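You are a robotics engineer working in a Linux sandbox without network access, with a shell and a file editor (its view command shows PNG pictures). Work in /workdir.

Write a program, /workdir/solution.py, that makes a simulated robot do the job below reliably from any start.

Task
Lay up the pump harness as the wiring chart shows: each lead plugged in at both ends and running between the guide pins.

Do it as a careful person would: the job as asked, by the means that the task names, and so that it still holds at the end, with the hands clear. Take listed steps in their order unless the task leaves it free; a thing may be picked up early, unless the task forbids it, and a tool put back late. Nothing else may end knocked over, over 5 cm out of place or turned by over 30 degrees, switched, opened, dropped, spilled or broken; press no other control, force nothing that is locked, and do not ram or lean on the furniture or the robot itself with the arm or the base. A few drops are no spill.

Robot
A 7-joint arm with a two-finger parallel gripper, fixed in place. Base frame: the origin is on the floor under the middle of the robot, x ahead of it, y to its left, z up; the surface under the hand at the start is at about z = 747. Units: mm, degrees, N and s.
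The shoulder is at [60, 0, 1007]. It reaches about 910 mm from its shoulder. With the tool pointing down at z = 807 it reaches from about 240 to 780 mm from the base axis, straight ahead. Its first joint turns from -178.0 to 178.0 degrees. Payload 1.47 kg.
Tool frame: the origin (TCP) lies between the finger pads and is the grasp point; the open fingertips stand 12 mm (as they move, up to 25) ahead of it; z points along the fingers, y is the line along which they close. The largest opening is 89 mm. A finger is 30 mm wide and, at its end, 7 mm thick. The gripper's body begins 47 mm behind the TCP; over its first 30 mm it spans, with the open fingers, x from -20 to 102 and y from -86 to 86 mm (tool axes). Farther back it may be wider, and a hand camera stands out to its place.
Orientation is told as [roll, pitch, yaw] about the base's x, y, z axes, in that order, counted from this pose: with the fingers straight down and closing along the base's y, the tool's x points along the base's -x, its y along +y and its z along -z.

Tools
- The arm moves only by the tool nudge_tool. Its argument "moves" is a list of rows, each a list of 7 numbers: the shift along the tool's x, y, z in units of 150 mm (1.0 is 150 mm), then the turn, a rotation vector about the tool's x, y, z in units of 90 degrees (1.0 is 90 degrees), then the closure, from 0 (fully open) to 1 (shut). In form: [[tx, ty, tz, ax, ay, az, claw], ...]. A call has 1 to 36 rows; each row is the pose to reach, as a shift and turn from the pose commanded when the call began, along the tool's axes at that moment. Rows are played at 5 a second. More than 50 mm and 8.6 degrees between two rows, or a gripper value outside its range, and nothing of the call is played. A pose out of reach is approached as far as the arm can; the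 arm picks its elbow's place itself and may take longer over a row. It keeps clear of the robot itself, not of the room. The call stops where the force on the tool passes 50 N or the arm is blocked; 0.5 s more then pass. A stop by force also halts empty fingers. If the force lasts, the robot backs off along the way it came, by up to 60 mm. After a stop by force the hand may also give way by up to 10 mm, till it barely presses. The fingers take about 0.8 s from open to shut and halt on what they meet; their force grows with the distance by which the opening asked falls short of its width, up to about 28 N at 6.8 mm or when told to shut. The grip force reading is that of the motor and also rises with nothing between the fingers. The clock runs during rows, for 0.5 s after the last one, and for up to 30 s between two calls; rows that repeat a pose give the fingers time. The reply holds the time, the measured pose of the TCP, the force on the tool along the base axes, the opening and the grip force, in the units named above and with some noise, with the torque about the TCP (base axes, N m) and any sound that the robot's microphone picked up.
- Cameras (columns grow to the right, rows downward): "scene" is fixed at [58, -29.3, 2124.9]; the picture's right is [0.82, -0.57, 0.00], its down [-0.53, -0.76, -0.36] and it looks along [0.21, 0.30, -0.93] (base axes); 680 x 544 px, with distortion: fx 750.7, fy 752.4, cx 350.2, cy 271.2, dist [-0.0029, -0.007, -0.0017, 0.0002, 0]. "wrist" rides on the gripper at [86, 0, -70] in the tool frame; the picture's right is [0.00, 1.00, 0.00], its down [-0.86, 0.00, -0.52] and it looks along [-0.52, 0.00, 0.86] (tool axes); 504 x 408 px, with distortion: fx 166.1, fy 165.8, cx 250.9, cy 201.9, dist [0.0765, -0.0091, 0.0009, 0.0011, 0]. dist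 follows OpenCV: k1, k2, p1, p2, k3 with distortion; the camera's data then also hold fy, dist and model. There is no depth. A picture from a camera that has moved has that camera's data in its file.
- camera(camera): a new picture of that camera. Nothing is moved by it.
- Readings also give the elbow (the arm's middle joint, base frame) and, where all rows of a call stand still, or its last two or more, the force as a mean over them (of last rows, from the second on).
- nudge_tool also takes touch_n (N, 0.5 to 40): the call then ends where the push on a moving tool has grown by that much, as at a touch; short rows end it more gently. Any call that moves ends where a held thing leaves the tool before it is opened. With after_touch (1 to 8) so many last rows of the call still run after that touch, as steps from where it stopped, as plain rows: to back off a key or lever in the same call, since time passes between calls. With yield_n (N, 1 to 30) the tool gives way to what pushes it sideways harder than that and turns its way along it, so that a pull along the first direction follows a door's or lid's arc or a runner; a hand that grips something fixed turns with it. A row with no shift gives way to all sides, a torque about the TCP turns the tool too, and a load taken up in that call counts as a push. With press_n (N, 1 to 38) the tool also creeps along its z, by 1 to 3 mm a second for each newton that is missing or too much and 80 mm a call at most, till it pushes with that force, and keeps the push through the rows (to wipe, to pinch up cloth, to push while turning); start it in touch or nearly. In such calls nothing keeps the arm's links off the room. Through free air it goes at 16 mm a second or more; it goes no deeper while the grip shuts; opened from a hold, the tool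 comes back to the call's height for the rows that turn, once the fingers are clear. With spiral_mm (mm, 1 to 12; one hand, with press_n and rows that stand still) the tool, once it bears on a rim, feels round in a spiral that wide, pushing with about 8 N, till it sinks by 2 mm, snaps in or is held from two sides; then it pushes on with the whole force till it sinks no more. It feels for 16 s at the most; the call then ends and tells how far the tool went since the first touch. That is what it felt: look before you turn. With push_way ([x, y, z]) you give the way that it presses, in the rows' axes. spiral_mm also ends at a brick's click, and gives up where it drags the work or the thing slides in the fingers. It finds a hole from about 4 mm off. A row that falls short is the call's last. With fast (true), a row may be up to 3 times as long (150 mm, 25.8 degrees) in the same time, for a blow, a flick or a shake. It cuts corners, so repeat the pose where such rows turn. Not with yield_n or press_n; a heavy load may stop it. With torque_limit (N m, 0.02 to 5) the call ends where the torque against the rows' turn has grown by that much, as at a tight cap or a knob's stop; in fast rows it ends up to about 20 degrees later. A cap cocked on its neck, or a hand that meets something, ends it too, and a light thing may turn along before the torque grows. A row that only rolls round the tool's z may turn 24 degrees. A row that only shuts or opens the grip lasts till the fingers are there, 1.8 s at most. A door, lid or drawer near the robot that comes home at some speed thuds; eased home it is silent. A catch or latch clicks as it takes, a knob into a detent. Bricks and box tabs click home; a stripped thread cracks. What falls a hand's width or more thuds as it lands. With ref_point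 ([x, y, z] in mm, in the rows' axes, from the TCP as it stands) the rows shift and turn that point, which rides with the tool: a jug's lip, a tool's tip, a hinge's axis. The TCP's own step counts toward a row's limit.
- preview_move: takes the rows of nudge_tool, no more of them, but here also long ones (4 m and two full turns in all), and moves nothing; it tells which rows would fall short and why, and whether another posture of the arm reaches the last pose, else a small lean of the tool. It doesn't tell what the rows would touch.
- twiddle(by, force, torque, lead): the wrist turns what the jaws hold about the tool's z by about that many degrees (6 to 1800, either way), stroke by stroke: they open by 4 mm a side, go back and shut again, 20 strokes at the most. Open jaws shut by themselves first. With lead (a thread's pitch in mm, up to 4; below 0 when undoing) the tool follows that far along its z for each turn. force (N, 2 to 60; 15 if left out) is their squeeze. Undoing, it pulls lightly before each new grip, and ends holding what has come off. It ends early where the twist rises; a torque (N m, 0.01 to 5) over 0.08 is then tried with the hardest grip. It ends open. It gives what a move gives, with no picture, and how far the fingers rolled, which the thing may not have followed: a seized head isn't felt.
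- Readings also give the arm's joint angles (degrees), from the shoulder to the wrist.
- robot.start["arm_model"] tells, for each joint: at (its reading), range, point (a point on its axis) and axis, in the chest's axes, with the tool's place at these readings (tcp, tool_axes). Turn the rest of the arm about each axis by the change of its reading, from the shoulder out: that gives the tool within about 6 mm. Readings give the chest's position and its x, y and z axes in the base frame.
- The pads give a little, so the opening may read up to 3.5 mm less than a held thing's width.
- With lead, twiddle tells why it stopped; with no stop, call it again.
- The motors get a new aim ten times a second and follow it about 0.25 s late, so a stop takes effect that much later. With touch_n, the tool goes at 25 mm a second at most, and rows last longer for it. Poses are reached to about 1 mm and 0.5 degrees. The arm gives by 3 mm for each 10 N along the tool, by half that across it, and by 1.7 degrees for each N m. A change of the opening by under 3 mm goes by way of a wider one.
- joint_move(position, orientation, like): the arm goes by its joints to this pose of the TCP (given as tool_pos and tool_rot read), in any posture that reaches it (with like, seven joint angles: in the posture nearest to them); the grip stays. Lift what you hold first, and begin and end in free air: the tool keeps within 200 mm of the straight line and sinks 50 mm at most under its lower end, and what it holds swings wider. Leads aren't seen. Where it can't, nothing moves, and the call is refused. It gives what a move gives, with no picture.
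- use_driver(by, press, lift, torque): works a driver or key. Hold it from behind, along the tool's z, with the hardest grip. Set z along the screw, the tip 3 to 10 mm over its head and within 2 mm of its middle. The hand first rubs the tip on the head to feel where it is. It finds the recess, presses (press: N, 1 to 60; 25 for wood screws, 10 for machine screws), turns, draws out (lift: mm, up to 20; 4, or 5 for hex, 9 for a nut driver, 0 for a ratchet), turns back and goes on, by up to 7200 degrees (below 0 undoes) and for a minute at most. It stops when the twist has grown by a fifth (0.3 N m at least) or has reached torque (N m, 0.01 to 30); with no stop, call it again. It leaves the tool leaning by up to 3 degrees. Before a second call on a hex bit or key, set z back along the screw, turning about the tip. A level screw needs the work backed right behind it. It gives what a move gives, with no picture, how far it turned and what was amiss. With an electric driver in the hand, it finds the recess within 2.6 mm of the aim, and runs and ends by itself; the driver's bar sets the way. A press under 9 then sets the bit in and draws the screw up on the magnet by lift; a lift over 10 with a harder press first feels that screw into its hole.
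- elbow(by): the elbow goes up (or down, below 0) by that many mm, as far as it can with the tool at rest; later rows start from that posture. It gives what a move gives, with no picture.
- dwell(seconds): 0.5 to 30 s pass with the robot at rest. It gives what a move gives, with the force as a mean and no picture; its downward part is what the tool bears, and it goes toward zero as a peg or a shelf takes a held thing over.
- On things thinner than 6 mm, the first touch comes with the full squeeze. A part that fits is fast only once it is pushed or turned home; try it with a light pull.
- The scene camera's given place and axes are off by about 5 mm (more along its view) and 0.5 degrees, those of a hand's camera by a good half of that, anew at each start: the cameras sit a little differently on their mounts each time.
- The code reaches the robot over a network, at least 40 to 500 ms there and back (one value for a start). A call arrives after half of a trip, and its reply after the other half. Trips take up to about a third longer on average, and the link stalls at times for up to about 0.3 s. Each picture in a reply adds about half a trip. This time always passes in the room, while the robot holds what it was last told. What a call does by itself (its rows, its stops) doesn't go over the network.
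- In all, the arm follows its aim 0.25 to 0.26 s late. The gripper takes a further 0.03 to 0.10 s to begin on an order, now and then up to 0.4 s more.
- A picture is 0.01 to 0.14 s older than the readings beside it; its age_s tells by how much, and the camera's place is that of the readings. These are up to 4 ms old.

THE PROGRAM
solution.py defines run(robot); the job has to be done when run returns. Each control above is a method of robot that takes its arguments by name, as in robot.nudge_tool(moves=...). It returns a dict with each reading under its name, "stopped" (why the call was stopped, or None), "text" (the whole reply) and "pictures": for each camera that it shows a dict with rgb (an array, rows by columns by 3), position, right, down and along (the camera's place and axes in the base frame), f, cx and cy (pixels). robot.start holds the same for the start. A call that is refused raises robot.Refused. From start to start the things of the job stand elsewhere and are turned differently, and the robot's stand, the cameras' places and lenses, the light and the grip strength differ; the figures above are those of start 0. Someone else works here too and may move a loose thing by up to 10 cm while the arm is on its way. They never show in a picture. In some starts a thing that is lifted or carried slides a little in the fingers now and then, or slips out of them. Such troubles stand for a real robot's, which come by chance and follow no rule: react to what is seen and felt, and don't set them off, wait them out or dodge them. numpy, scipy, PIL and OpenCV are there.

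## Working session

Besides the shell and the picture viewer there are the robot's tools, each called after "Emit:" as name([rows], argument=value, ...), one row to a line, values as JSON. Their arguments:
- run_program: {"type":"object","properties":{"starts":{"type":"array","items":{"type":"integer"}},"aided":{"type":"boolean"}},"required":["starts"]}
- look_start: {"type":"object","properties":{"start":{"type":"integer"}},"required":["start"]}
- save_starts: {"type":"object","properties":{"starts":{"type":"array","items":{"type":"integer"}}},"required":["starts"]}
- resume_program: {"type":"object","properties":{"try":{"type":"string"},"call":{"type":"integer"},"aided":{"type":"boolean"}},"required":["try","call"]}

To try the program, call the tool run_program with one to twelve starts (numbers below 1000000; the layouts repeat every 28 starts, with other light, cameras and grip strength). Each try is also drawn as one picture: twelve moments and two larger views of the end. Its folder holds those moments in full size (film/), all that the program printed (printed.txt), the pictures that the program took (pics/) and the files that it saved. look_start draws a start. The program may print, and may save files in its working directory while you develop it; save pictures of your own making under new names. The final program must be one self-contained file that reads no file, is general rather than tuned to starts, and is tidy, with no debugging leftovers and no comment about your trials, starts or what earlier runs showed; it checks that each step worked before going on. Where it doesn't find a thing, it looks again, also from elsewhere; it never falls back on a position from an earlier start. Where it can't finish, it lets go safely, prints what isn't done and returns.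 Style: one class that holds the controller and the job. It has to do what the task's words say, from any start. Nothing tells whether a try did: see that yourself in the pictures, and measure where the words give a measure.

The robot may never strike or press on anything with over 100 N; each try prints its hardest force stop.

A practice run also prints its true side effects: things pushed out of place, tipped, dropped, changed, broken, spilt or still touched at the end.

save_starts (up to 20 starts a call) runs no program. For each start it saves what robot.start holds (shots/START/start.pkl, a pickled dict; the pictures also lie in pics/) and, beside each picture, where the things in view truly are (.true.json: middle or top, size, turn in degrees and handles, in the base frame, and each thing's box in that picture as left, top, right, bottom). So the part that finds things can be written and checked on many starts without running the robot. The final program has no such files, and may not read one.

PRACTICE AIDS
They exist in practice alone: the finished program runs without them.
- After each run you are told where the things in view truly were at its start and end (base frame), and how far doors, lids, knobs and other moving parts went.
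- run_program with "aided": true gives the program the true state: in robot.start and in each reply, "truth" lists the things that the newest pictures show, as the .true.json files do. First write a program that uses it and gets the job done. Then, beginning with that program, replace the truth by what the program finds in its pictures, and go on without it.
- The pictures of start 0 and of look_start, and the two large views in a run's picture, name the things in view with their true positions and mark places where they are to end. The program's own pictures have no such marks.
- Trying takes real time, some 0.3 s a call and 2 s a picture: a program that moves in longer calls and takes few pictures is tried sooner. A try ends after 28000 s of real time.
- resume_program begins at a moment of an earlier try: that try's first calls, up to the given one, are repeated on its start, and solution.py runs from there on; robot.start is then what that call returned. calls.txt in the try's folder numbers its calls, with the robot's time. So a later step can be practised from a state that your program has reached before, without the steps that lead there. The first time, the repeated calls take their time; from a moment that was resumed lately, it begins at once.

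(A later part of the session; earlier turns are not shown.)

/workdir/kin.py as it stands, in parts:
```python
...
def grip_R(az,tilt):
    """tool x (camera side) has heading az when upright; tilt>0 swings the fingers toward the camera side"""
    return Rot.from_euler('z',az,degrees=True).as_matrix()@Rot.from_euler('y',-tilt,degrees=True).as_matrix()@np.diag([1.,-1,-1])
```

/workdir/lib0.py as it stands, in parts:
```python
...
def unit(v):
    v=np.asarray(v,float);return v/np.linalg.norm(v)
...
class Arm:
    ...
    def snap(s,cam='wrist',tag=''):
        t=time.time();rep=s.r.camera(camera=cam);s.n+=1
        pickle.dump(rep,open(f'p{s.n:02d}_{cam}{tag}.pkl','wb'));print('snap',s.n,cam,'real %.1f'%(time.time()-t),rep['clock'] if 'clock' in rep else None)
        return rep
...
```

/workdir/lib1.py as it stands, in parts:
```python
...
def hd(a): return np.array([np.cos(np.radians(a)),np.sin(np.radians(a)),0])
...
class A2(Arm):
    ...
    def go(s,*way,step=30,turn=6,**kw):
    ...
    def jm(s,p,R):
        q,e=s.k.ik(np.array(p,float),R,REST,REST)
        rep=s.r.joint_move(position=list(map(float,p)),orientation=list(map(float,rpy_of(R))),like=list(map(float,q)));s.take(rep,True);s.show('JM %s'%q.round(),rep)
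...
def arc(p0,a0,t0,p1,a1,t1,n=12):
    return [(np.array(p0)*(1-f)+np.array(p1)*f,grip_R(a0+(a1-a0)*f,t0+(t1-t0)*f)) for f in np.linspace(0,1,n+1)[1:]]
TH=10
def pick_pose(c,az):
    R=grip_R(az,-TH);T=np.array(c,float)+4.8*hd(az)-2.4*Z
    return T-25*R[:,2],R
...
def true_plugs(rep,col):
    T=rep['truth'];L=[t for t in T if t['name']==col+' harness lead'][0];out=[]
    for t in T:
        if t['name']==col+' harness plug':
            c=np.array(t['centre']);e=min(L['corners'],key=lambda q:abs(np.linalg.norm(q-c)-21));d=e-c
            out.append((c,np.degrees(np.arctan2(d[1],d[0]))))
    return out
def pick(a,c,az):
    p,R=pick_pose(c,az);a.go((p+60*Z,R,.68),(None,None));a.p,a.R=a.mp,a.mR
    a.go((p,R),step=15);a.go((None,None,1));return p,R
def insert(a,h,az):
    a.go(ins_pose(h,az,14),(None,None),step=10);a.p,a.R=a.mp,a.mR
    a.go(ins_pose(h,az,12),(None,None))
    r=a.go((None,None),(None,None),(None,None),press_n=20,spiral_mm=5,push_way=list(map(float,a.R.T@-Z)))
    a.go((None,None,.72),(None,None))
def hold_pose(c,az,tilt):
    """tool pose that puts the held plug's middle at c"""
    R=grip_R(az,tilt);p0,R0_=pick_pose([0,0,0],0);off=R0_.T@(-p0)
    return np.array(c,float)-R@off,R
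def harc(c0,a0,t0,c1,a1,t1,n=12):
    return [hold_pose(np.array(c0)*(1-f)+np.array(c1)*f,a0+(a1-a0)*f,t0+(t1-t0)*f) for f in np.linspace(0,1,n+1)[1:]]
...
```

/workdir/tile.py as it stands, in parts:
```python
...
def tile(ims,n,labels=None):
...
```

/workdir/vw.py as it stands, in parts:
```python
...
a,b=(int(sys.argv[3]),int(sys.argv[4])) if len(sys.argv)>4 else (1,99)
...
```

View /workdir/v/a.png

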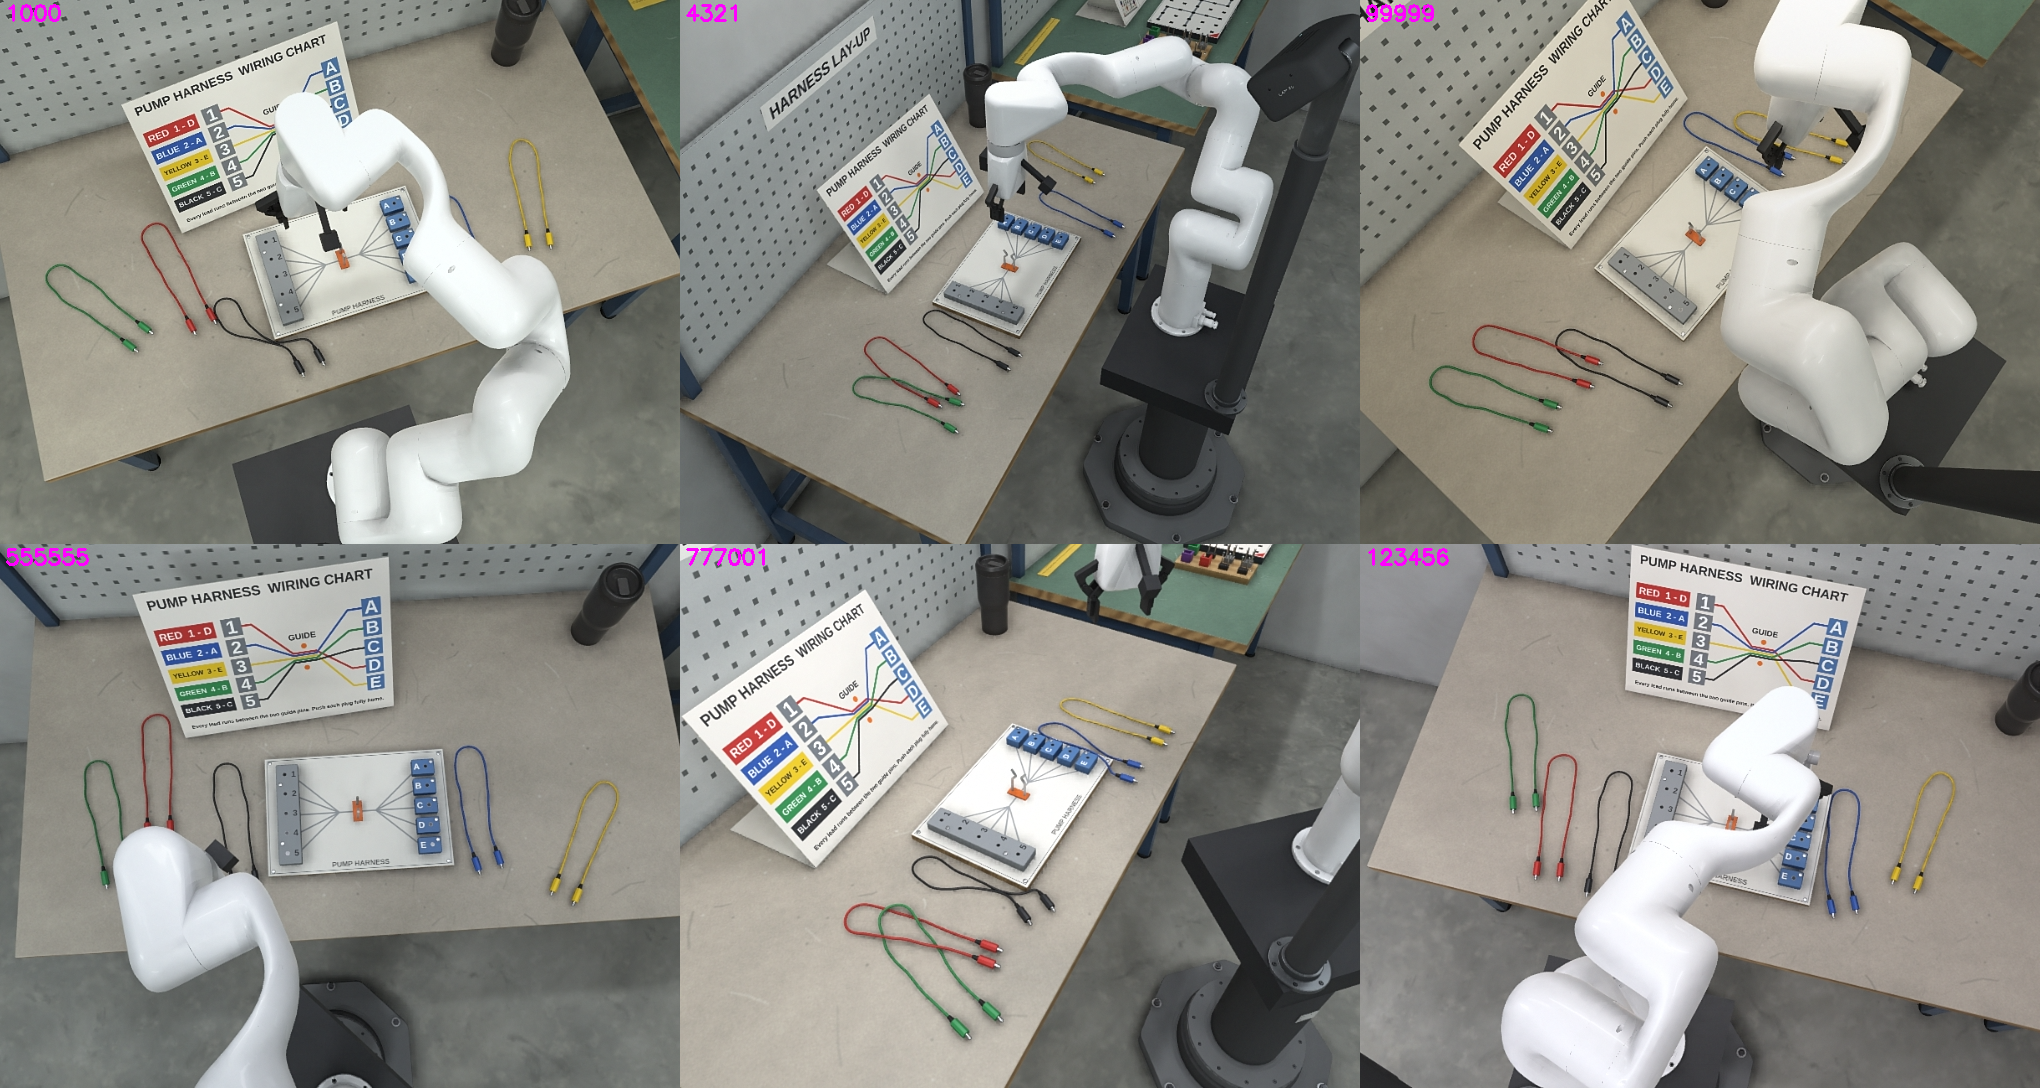

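```bash
cd /workdir; ls; cat lib0.py kin.py lib1.py; cat mk.sh pr.sh vw.py tile.py zoom.py
```

```text
cs.py
e1.py
e2.py
e3.py
e4.py
e5.py
kin.py
lib0.py
lib1.py
m1.py
mk.sh
pics
pr.sh
runs
shots
solution.py
start0
tile.py
v
vw.py
zoom.py
import numpy as np, cv2, pickle, time
from scipy.spatial.transform import Rotation as Rot
R0=np.diag([-1.,1,-1])
def unit(v):
    v=np.asarray(v,float);return v/np.linalg.norm(v)
def rot_of(r): return Rot.from_euler('xyz',r,degrees=True).as_matrix()@R0
def rpy_of(R): return Rot.from_matrix(R@R0).as_euler('xyz',degrees=True)
def hand(az,lean):
    """az: heading of -tool x when upright; lean>0: fingers point back against the heading"""
    return rot_of([0,lean,az])
class Cam:
    def __init__(s,p):
        s.rgb=p.get('rgb');s.o=np.array(p['position'],float)
        A=np.array([p['right'],p['down'],p['along']],float);u,_,v=np.linalg.svd(A);s.A=u@v
        s.K=np.array([[p['f'],0,p['cx']],[0,p.get('fy',p['f']),p['cy']],[0,0,1.]]);s.d=np.array(p.get('dist',np.zeros(5)),float)
    def proj(s,P):
        P=np.asarray(P,float);q=(P-s.o)@s.A.T
        x=q[...,0]/q[...,2];y=q[...,1]/q[...,2];r=x*x+y*y;k1,k2,p1,p2,k3=s.d
        g=1+r*(k1+r*(k2+r*k3))
        return np.stack([s.K[0,0]*(x*g+2*p1*x*y+p2*(r+2*x*x))+s.K[0,2],s.K[1,1]*(y*g+p1*(r+2*y*y)+2*p2*x*y)+s.K[1,2]],-1)
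    def ray(s,uv):
        uv=np.asarray(uv,float);n=cv2.undistortPointsIter(uv.reshape(-1,1,2),s.K,s.d,None,None,(3,40,1e-6)).reshape(-1,2)
        r=np.c_[n,np.ones(len(n))]@s.A
        return (r/np.linalg.norm(r,axis=1)[:,None]).reshape(uv.shape[:-1]+(3,))
    def at(s,uv,z):
        r=s.ray(uv);return s.o+r*((z-s.o[2])/r[...,2])[...,None]
class Arm:
    def __init__(s,robot):
        s.r=robot;s.take(robot.start,True);s.claw=0.;s.n=0;s.t0=time.time()
    def take(s,rep,reset):
        s.last=rep;s.mp=np.array(rep['tool_pos'],float);s.mR=rot_of(rep['tool_rot'])
        if reset: s.p=s.mp.copy();s.R=s.mR.copy()
    def rows(s,way,step=40,turn=7.5):
        out=[];p,R,c=s.p,s.R,s.claw
        for w in way:
            p1=p if w[0] is None else np.array(w[0],float);R1=R if w[1] is None else w[1];c1=c if len(w)<3 else w[2]
            rv=Rot.from_matrix(R.T@R1).as_rotvec()
            n=max(1,int(np.ceil(np.linalg.norm(p1-p)/step)),int(np.ceil(np.degrees(np.linalg.norm(rv))/turn)))
            for k in range(1,n+1): out.append((p+(p1-p)*k/n,R@Rot.from_rotvec(rv*k/n).as_matrix(),c1))
            p,R,c=p1,R1,c1
        return out
    def rel(s,ch):
        return [[*map(float,s.R.T@(p-s.p)/150),*map(float,Rot.from_matrix(s.R.T@R).as_rotvec(degrees=True)/90),float(c)] for p,R,c in ch]
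    def go(s,*way,step=40,turn=7.5,**kw):
        rows=s.rows(way,step,turn)
        for i in range(0,len(rows),36):
            ch=rows[i:i+36];t=time.time()
            rep=s.r.nudge_tool(moves=s.rel(ch),**kw)
            s.p,s.R,s.claw=ch[-1]
            s.take(rep,bool(rep['stopped']) or 'press_n' in kw)
            print('GO',len(ch),kw,'real %.1f'%(time.time()-t),'want',np.round(ch[-1][0],1),np.round(rpy_of(ch[-1][1]),1),'|',rep['text'].replace('\n',' ; '),list(rep.get('pictures',{})))
            if rep['stopped']: break
        return rep
    def snap(s,cam='wrist',tag=''):
        t=time.time();rep=s.r.camera(camera=cam);s.n+=1
        pickle.dump(rep,open(f'p{s.n:02d}_{cam}{tag}.pkl','wb'));print('snap',s.n,cam,'real %.1f'%(time.time()-t),rep['clock'] if 'clock' in rep else None)
        return rep
    def cam_at(s,o,az,pitch):
        """put the camera at o, looking along heading az, pitch degrees off straight down"""
        R=hand(az,31.15-pitch);return np.array(o,float)-R@np.array([86,0,-70.]),R
from lib0 import *
class Kin:
    def __init__(s,start):
        m=start['arm_model'];c=np.array(start['chest position'],float)
        s.q0=np.radians(m['at']);s.lim=np.array(m['range'],float);s.pt=np.array(m['point'])+c
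        s.ax=np.array([unit(a) for a in m['axis']]);s.tcp=np.array(m['tcp'])+c;s.R=Rot.from_matrix(np.array(m['tool_axes']).T).as_matrix()
    def fk(s,q):
        d=np.radians(q)-s.q0;R=np.eye(3);t=np.zeros(3);P=[];A=[]
        E=Rot.from_rotvec(s.ax*d[:,None]).as_matrix()
        for i in range(7):
            P.append(R@s.pt[i]+t);A.append(R@s.ax[i]);t=t+R@(s.pt[i]-E[i]@s.pt[i]);R=R@E[i]
        return R@s.tcp+t,R@s.R,np.array(P),np.array(A)
    def ik(s,p,R,q,rest=None,n=60):
        q=np.array(q,float);W=np.array([1,.3,3,.3,1,.5,.3])
        for it in range(n):
            t,Q,P,A=s.fk(q);e=np.r_[(p-t)/300,Rot.from_matrix(R@Q.T).as_rotvec()]
            J=np.r_[np.cross(A,t-P).T/300,A.T];Ji=J.T@np.linalg.inv(J@J.T+1e-3*np.eye(6))
            dq=Ji@e
            if rest is not None and it<n-8: dq+=.15*(np.eye(7)-Ji@J)@(W*np.radians(rest-q))
            dq*=min(1,.3/abs(dq).max());q=np.clip(q+np.degrees(dq),s.lim[:,0]+3,s.lim[:,1]-3)
        t,Q,P,A=s.fk(q)
        return q,np.linalg.norm(p-t)+300*Rot.from_matrix(R@Q.T).magnitude()
def grip_R(az,tilt):
    """tool x (camera side) has heading az when upright; tilt>0 swings the fingers toward the camera side"""
    return Rot.from_euler('z',az,degrees=True).as_matrix()@Rot.from_euler('y',-tilt,degrees=True).as_matrix()@np.diag([1.,-1,-1])
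Z=np.array([0,0,1.])
def hd(a): return np.array([np.cos(np.radians(a)),np.sin(np.radians(a)),0])
REST=np.array([0,0,0,90,0,70,0.])
class A2(Arm):
    def __init__(s,robot):
        super().__init__(robot);s.k=Kin(robot.start);s.claw=1. if robot.start['opening']<14 else 1-robot.start['opening']/89
    def show(s,tag,rep):
        t=rep['text'].split('\n');print(tag,' ; '.join(x for x in t if not x.startswith(('chest','joints allow','elbow'))))
    def go(s,*way,step=30,turn=6,**kw):
        rows=s.rows(way,step,turn)
        for i in range(0,len(rows),36):
            ch=rows[i:i+36];t=time.time()
            rep=s.r.nudge_tool(moves=s.rel(ch),**kw)
            s.p,s.R,s.claw=ch[-1]
            s.take(rep,bool(rep['stopped']) or 'press_n' in kw or 'out of reach' in rep['text'])
            s.show('GO %d %s real %.1f want %s %s |'%(len(ch),kw,time.time()-t,np.round(ch[-1][0],1),np.round(rpy_of(ch[-1][1]),1)),rep)
            if rep['stopped']: break
        return rep
    def jm(s,p,R):
        q,e=s.k.ik(np.array(p,float),R,REST,REST)
        rep=s.r.joint_move(position=list(map(float,p)),orientation=list(map(float,rpy_of(R))),like=list(map(float,q)));s.take(rep,True);s.show('JM %s'%q.round(),rep)
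    def truth(s,rep,col):
        for t in rep.get('truth',[]):
            if col in t['name']: print('   T',{k:v for k,v in t.items() if k not in('box','size')})
    def both(s,col='black'):
        s.truth(s.snap(),col);s.truth(s.snap('scene'),col)
def arc(p0,a0,t0,p1,a1,t1,n=12):
    return [(np.array(p0)*(1-f)+np.array(p1)*f,grip_R(a0+(a1-a0)*f,t0+(t1-t0)*f)) for f in np.linspace(0,1,n+1)[1:]]
TH=10
def pick_pose(c,az):
    R=grip_R(az,-TH);T=np.array(c,float)+4.8*hd(az)-2.4*Z
    return T-25*R[:,2],R
def ins_pose(h,az,up):
    R=grip_R(az,90-TH);T=np.array(h,float)+(13+up+4.8)*Z+2.4*hd(az)
    return T-25*R[:,2],R

MODEL={'arm_model': {'at': [78.76, -47.58, -44.72, 126.58, -31.29, 91.09, -135.67], 'range': [[-175.0, 175.0], [-116.0, 118.0], [-175.0, 175.0], [-3.0, 181.0], [-175.0, 175.0], [-95.0, 178.0], [-175.0, 175.0]], 'point': [[60.0, 0.0, 0.0], [60.0, 0.0, 0.0], [17.9, -212.2, 197.6], [59.0, -194.7, 225.2], [331.1, 15.0, 298.0], [331.1, 15.0, 298.0], [385.4, 68.2, 201.0]], 'axis': [[0.0, 0.0, 1.0], [-0.9808, 0.1948, 0.0], [-0.1438, -0.7241, 0.6745], [-0.6045, 0.604, 0.5194], [0.7149, 0.6989, 0.0193], [-0.6991, 0.7151, 0.0001], [0.0001, 0.0002, -1.0]], 'slides': [False, False, False, False, False, False, False], 'tcp': [385.4, 68.2, 51.2], 'tool_axes': [[-1.0, -0.0004, -0.0001], [-0.0004, 1.0, 0.0002], [0.0001, 0.0002, -1.0]]}, 'chest position': [0.1, -0.0, 1007.0]}
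def true_plugs(rep,col):
    T=rep['truth'];L=[t for t in T if t['name']==col+' harness lead'][0];out=[]
    for t in T:
        if t['name']==col+' harness plug':
            c=np.array(t['centre']);e=min(L['corners'],key=lambda q:abs(np.linalg.norm(q-c)-21));d=e-c
            out.append((c,np.degrees(np.arctan2(d[1],d[0]))))
    return out
def pick(a,c,az):
    p,R=pick_pose(c,az);a.go((p+60*Z,R,.68),(None,None));a.p,a.R=a.mp,a.mR
    a.go((p,R),step=15);a.go((None,None,1));return p,R
def insert(a,h,az):
    a.go(ins_pose(h,az,14),(None,None),step=10);a.p,a.R=a.mp,a.mR
    a.go(ins_pose(h,az,12),(None,None))
    r=a.go((None,None),(None,None),(None,None),press_n=20,spiral_mm=5,push_way=list(map(float,a.R.T@-Z)))
    a.go((None,None,.72),(None,None))
def hold_pose(c,az,tilt):
    """tool pose that puts the held plug's middle at c"""
    R=grip_R(az,tilt);p0,R0_=pick_pose([0,0,0],0);off=R0_.T@(-p0)
    return np.array(c,float)-R@off,R
def harc(c0,a0,t0,c1,a1,t1,n=12):
    return [hold_pose(np.array(c0)*(1-f)+np.array(c1)*f,a0+(a1-a0)*f,t0+(t1-t0)*f) for f in np.linspace(0,1,n+1)[1:]]
def where(a):
    p0,R0_=pick_pose([0,0,0],0);return a.mp+a.mR@R0_.T@(-p0)
#!/bin/bash
cat lib0.py > solution.py; tail -n +2 kin.py >> solution.py; cat lib1.py $1 >> solution.py
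#!/bin/bash
cat $(ls -d runs/* | tail -1)/printed.txt | sed 's/real [0-9.]*//; s/contact_force[^;]*; mean/mean/; s/ft_torque[^;]*;//; s/want.*| clock/clock/; s/grip_force[^;]*;//; s/tool_rot[^;]*;//' | grep -v '^snap' | uniq | cut -c1-400
import sys,glob
from tile import *
d=sorted(glob.glob('runs/*'))[-1] if sys.argv[1]=='-' else glob.glob('runs/'+sys.argv[1]+'*')[0]
cam=sys.argv[2];f=sorted(glob.glob(d+f'/pics/*{cam}.png'))
a,b=(int(sys.argv[3]),int(sys.argv[4])) if len(sys.argv)>4 else (1,99)
f=f[a:b];n=int(sys.argv[5]) if len(sys.argv)>5 else 4
ims=[cv2.imread(x) for x in f]
ims=[np.clip(i*(130/max(60,np.median(i))),0,255).astype(np.uint8) for i in ims]
cv2.imwrite(f'v/{cam}.png',tile(ims,n,[x.split('/')[-1][:3] for x in f]));print(d,len(f))
import cv2,numpy as np,sys
def tile(ims,n,labels=None):
    h=max(i.shape[0] for i in ims);w=max(i.shape[1] for i in ims)
    R=(len(ims)+n-1)//n
    o=np.zeros((R*h,n*w,3),np.uint8)
    for k,i in enumerate(ims):
        i=i.copy()
        if i.ndim==2: i=cv2.cvtColor(i,cv2.COLOR_GRAY2BGR)
        if labels: cv2.putText(i,str(labels[k]),(5,20),0,0.7,(255,0,255),2)
        o[k//n*h:k//n*h+i.shape[0],k%n*w:k%n*w+i.shape[1]]=i
    return o
import cv2,numpy as np
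from tile import tile
def zoom(f,x0,y0,x1,y1,k=6,g=1.5,grid=10):
    im=cv2.imread(f) if isinstance(f,str) else f
    c=cv2.resize(im[y0:y1,x0:x1],None,fx=k,fy=k,interpolation=cv2.INTER_CUBIC)
    c=np.clip(c*float(g),0,255).astype(np.uint8)
    if grid:
      for x in range((x0+grid-1)//grid*grid,x1,grid):
        X=int((x-x0+.5)*k);cv2.line(c,(X,0),(X,8),(0,255,255),1);cv2.putText(c,str(x),(X-12,20),0,.35,(0,255,255),1)
      for y in range((y0+grid-1)//grid*grid,y1,grid):
        Y=int((y-y0+.5)*k);cv2.line(c,(0,Y),(8,Y),(0,255,255),1);cv2.putText(c,str(y),(10,Y+4),0,.35,(0,255,255),1)
    return c
```

```bash
cd /workdir; ls runs; ls e*.py; cat $(ls e*.py | sort -V | tail -1); cat shots/4/pics/*scene*.true.json | head -c 3000
```

```text
002_start1
004_start4
005_start32
006_start32
007_start32
008_start32
009_start32
e1.py
e2.py
e3.py
e4.py
e5.py
def run(robot):
    a=A2(robot)
    p,R=pick(a,[308,133,746],0)
    G=np.array([475,-50,0.]);S=np.array([399,85,0.]);d=unit(G-S);az=np.degrees(np.arctan2(-d[1],-d[0]))
    c0=np.array([308,133,900.]);a.go(hold_pose(c0,0,-TH),step=20);a.both()
    c1=G+60*d+950*Z
    a.go(*harc(c0,0,-TH,c1,az,10,20));a.both()
    c2=G+220*d+900*Z;a.go(hold_pose(c2,az,10));a.both()
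    a.go(hold_pose(c2+130*d,az,10),step=5,touch_n=1.5);c3=where(a);print('taut',c3,(c3-G)@d);a.both()
    c4=c3.copy();c4[2]=830;a.go(hold_pose(c4,az,10),step=10);a.both()
    c5=c4-20*d;c5[2]=800;a.go(hold_pose(c5,az,10),step=10);a.both()
    c6=c4-60*d;c6[2]=810;a.go(hold_pose(c6,az,10),step=10);a.both()
    h=np.array([475,-185,772.])
    a.go(*harc(c6,az,10,h+60*Z,90,80,20));a.both()
    insert(a,h,90);a.both()
    a.go((a.p-35*a.R[:,2],None));a.go((a.p-40*a.R[:,2]+60*Z,None))
    a.go(*arc(a.p,90,80,[430,-50,900],0,25,20));a.both()
{"time_s": 0.0, "things": [{"name": "red harness lead", "centre": [444.0, 287.0, 743.0], "corners": [[331.0, 288.0, 746.0], [339.0, 245.0, 746.0], [541.0, 285.0, 742.0], [530.0, 325.0, 742.0]], "top_z": 746.0, "box": [195, 156, 247, 254]}, {"name": "red harness plug", "centre": [311.0, 285.0, 746.0], "size": [12.0, 12.0, 46.0], "yaw": -80.0, "tilt": 90, "foot_top_z": [740.0, 752.0], "box": [185, 246, 196, 268]}, {"name": "red harness plug", "centre": [318.0, 241.0, 746.0], "size": [12.0, 12.0, 46.0], "yaw": -80.0, "tilt": 90, "foot_top_z": [740.0, 752.0], "box": [206, 254, 217, 276]}, {"name": "blue harness lead", "centre": [506.0, -259.0, 743.0], "corners": [[389.0, -257.0, 746.0], [406.0, -297.0, 746.0], [598.0, -271.0, 742.0], [595.0, -233.0, 742.0]], "top_z": 746.0, "box": [458, 266, 519, 367]}, {"name": "blue harness plug", "centre": [369.0, -265.0, 746.0], "size": [12.0, 12.0, 46.0], "yaw": -67.0, "tilt": 90, "foot_top_z": [740.0, 752.0], "box": [454, 364, 462, 389]}, {"name": "blue harness plug", "centre": [387.0, -305.0, 746.0], "size": [12.0, 12.0, 46.0], "yaw": -67.0, "tilt": 90, "foot_top_z": [740.0, 752.0], "box": [478, 367, 486, 393]}, {"name": "yellow harness lead", "centre": [585.0, -416.0, 743.0], "corners": [[472.0, -418.0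, 746.0], [674.0, -450.0, 742.0], [681.0, -419.0, 742.0], [480.0, -375.0, 746.0]], "top_z": 746.0, "box": [540, 277, 621, 371]}, {"name": "yellow harness plug", "centre": [459.0, -371.0, 746.0], "size": [12.0, 12.0, 46.0], "yaw": -100.0, "tilt": 90, "foot_top_z": [740.0, 752.0], "box": [525, 354, 541, 374]}, {"name": "yellow harness plug", "centre": [452.0, -415.0, 746.0], "size": [12.0, 12.0, 46.0], "yaw": -100.0, "tilt": 90, "foot_top_z": [740.0, 752.0], "box": [544, 370, 561, 390]}, {"name": "green harness lead", "centre": [555.0, 395.0, 743.0], "corners": [[443.0, 377.0, 746.0], [459.0, 336.0, 746.0], [650.0, 412.0, 742.0], [636.0, 445.0, 742.0]], "top_z": 746.0, "box": [189, 89, 236, 182]}, {"name": "green harness plug", "centre": [424.0, 369.0, 746.0], "size": [12.0, 12.0, 46.0], "yaw": -69.0, "tilt": 90, "foot_top_z": [740.0, 752.0], "box": [182, 179, 191, 201]}, {"name": "green harness plug", "centre": [439.0, 328.0, 746.0], "size": [12.0, 12.0, 46.0], "yaw": -69.0, "tilt": 90, "foot_top_z": [740.0, 752.0], "box": [205, 182, 213, 204]}, {"name": "black harness lead", "centre": [436.0, 175.0, 743.0], "corners": [[323.0, 184.0, 746.0], [328.0, 141.0, 746.0], [532.0, 168.0, 742.0], [526.0, 203.0, 742.0]], "top_z": 746.0, "box": [237, 233, 292, 286]}, {"name": "black harness plug", "centre": [302.0, 182.0, 746.0], "size": [12.0, 12.0, 46.0], "yaw": -83.0, "tilt": 90, "foot_top_z": [740.0, 752.0], "box": [227, 276, 239, 298]}, {"name": "black harness plug", "centre": [307.0, 138.0, 746.0], "size": [12.0, 12.0, 46.0], "yaw": -83.0, "tilt": 90, "foot_top_z": [740.0, 752.0], "box": [247, 285, 260, 307]}]}
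```

```bash
cd /workdir; ls shots/4/pics start0/pics; python3 - <<'E'
import cv2,numpy as np
from tile import tile
ims=[cv2.imread(f'shots/{i}/pics/000_scene.png') for i in (0,1,4,14,17,20)]
cv2.imwrite('v/a.png',tile(ims,3,[0,1,4,14,17,20]))
E
python3 vw.py 009 wrist 1 13 4
```

```text
shots/4/pics:
000_scene.json
000_scene.png
000_scene.true.json
000_wrist.json
000_wrist.png
000_wrist.true.json

start0/pics:
000_scene.json
000_scene.png
000_wrist.json
000_wrist.png
runs/009_start32 9
```

View /workdir/v/a.png

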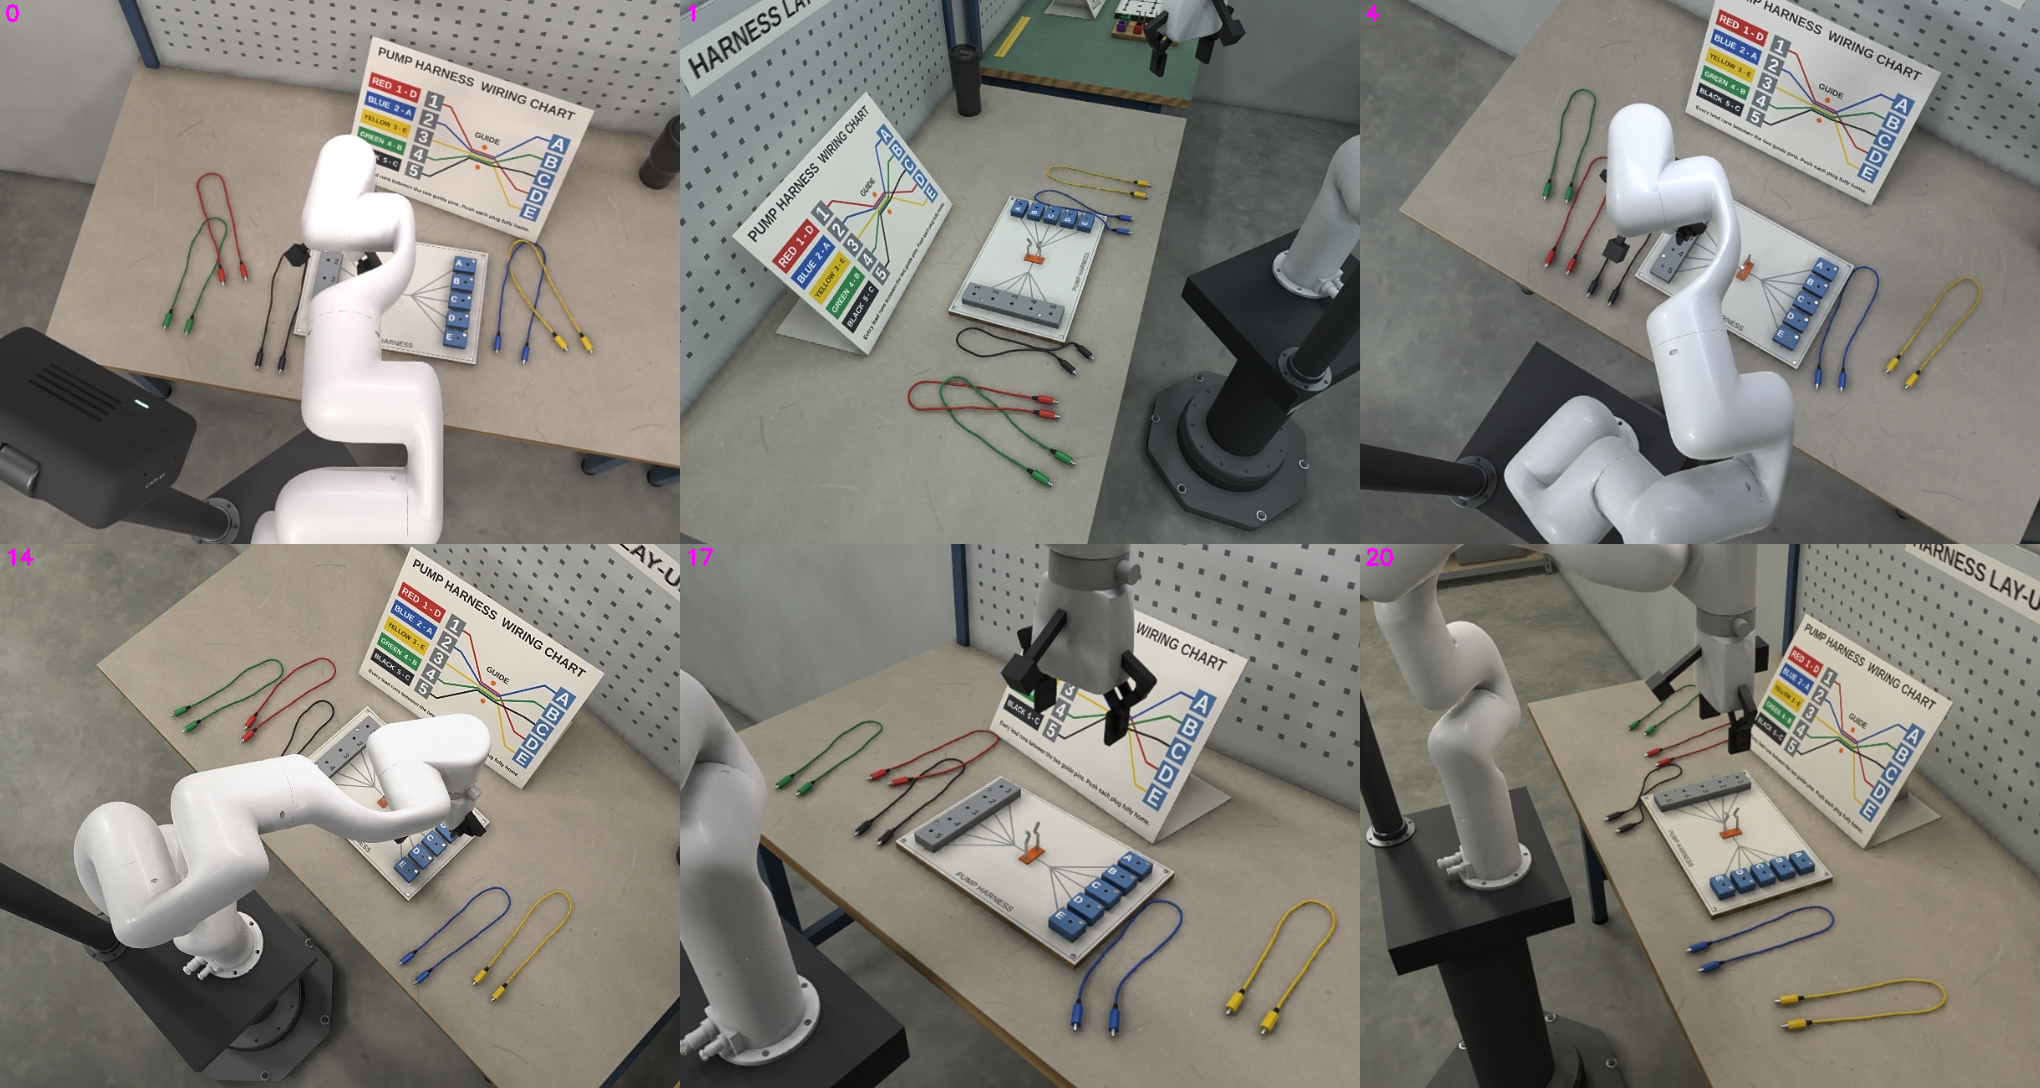

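View /workdir/v/wrist.png

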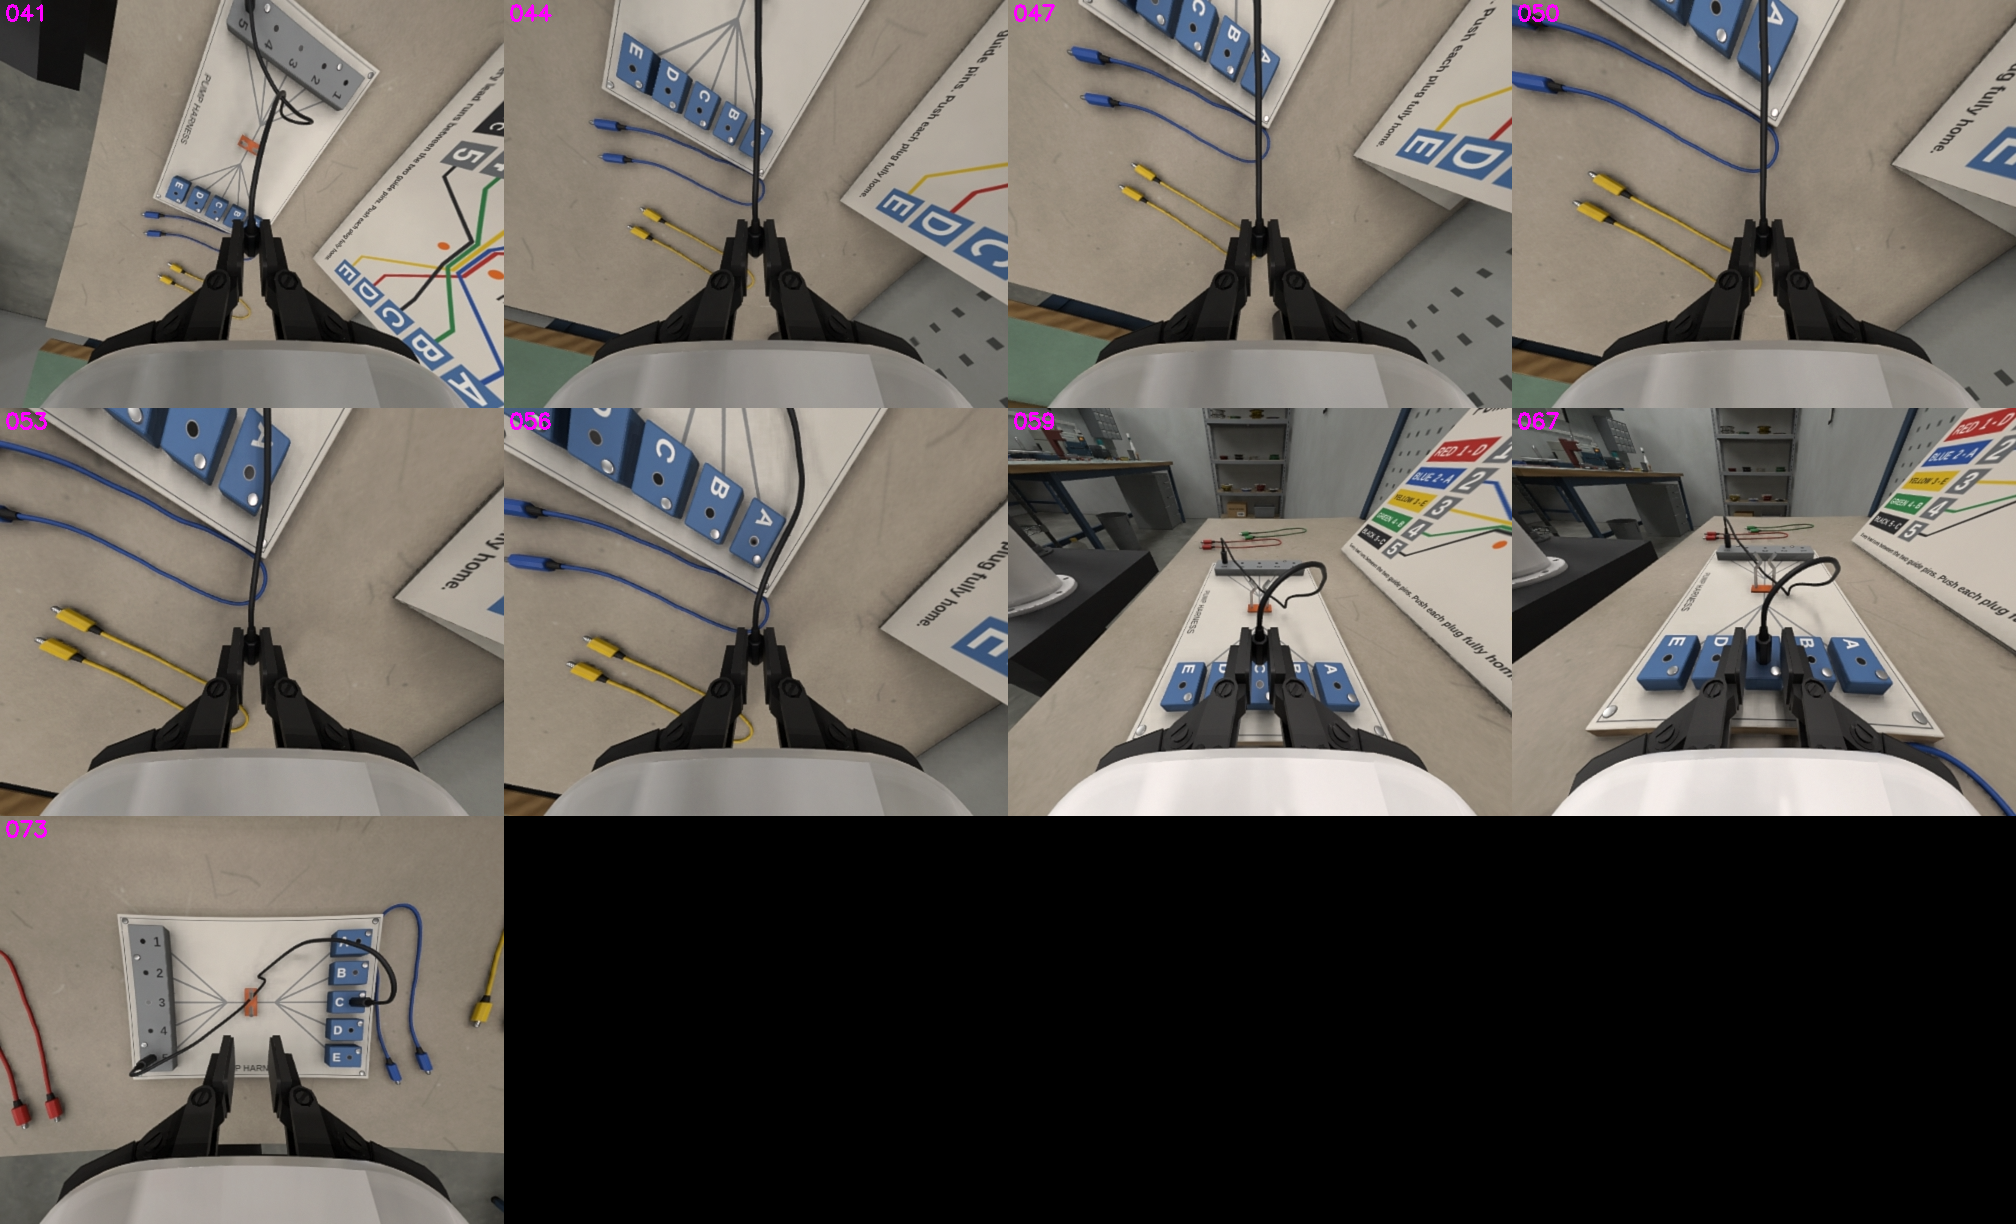

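```bash
cd /workdir; cat > e6.py <<'E'
G=np.array([475,-50,0.])
def sock(n):
    if n in '12345': return G+[76-38*'12345'.index(n),135,772]
    return G+[76-38*'ABCDE'.index(n),-135,772]
def plugs(a,col):
    r=a.snap('scene');P=true_plugs(r,col)
    return P
def azi(n): return -90 if n in '12345' else 90
def lead(a,col,s1,s2,verbose=False):
    a.go((np.r_[a.p[:2],max(a.p[2],930)],None))
    P=sorted(plugs(a,col),key=lambda q:q[0][1]);print(col,P)
    c,az=P[-1] if s1 in '12345' else P[0]
    az0=np.degrees(np.arctan2(a.R[1,0],a.R[0,0])) if abs(a.R[2,0])<.7 else np.degrees(np.arctan2(a.R[1,2],a.R[0,2]))
    p,R=pick_pose(c,az);a.go((p+170*Z,R))
    pick(a,c,az);c0=np.r_[c[:2],880];a.go(hold_pose(c0,az,-TH),step=20)
    h1=sock(s1);a.go(*harc(c0,az,-TH,h1+120*Z,azi(s1),80,20));insert(a,h1,azi(s1))
    a.go((a.p-35*a.R[:,2],None),(a.p-50*a.R[:,2]+130*Z,None))
    a.go(*arc(a.p,azi(s1),80,np.r_[c[:2],930],0,-TH,20))
    P=[q for q in plugs(a,col) if np.linalg.norm(q[0]-h1)>30];print(P);c,az=P[0]
    p,R=pick_pose(c,az);a.go((p+170*Z,R))
    pick(a,c,az);c0=np.r_[c[:2],900];a.go(hold_pose(c0,az,-TH),step=20)
    d=unit((G-h1)*[1,1,0]);S=h1*[1,1,0];al=np.degrees(np.arctan2(-d[1],-d[0]))
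    c1=S+330*d+930*Z;a.go(*harc(c0,az,-TH,c1,al,80,20))
    a.go(hold_pose(S+395*d+900*Z,al,80),step=15)
    if verbose:a.snap()
    a.go(hold_pose(S+410*d+800*Z,al,80),(None,None),(None,None),step=10);a.snap()
    if verbose:a.snap('scene')
    a.go(hold_pose(S+395*d+795*Z,al,80),step=5)
    if verbose:a.snap()
    c2=S+350*d+800*Z;a.go(hold_pose(c2,al,80),step=10);a.snap()
    h2=sock(s2);c3=h2-45*hd(azi(s2))+35*Z
    a.go(*harc(c2,al,80,c3,azi(s2),80,10))
    insert(a,h2,azi(s2));a.snap()
    a.go((a.p-35*a.R[:,2],None),(a.p-50*a.R[:,2]+130*Z,None))
    a.go(*arc(a.p,azi(s2),80,G+[-90,0,900],0,31,20));a.snap();a.snap('scene')
def run(robot):
    a=A2(robot)
    a.go((a.p+40*Z,None));a.jm([380,0,1050],grip_R(0,0))
    lead(a,'blue','A','2',True)
    lead(a,'red','1','D')
    lead(a,'black','C','5')
    lead(a,'green','B','4')
    lead(a,'yellow','3','E')
E
./mk.sh e6.py
```

```text
(no output)
```

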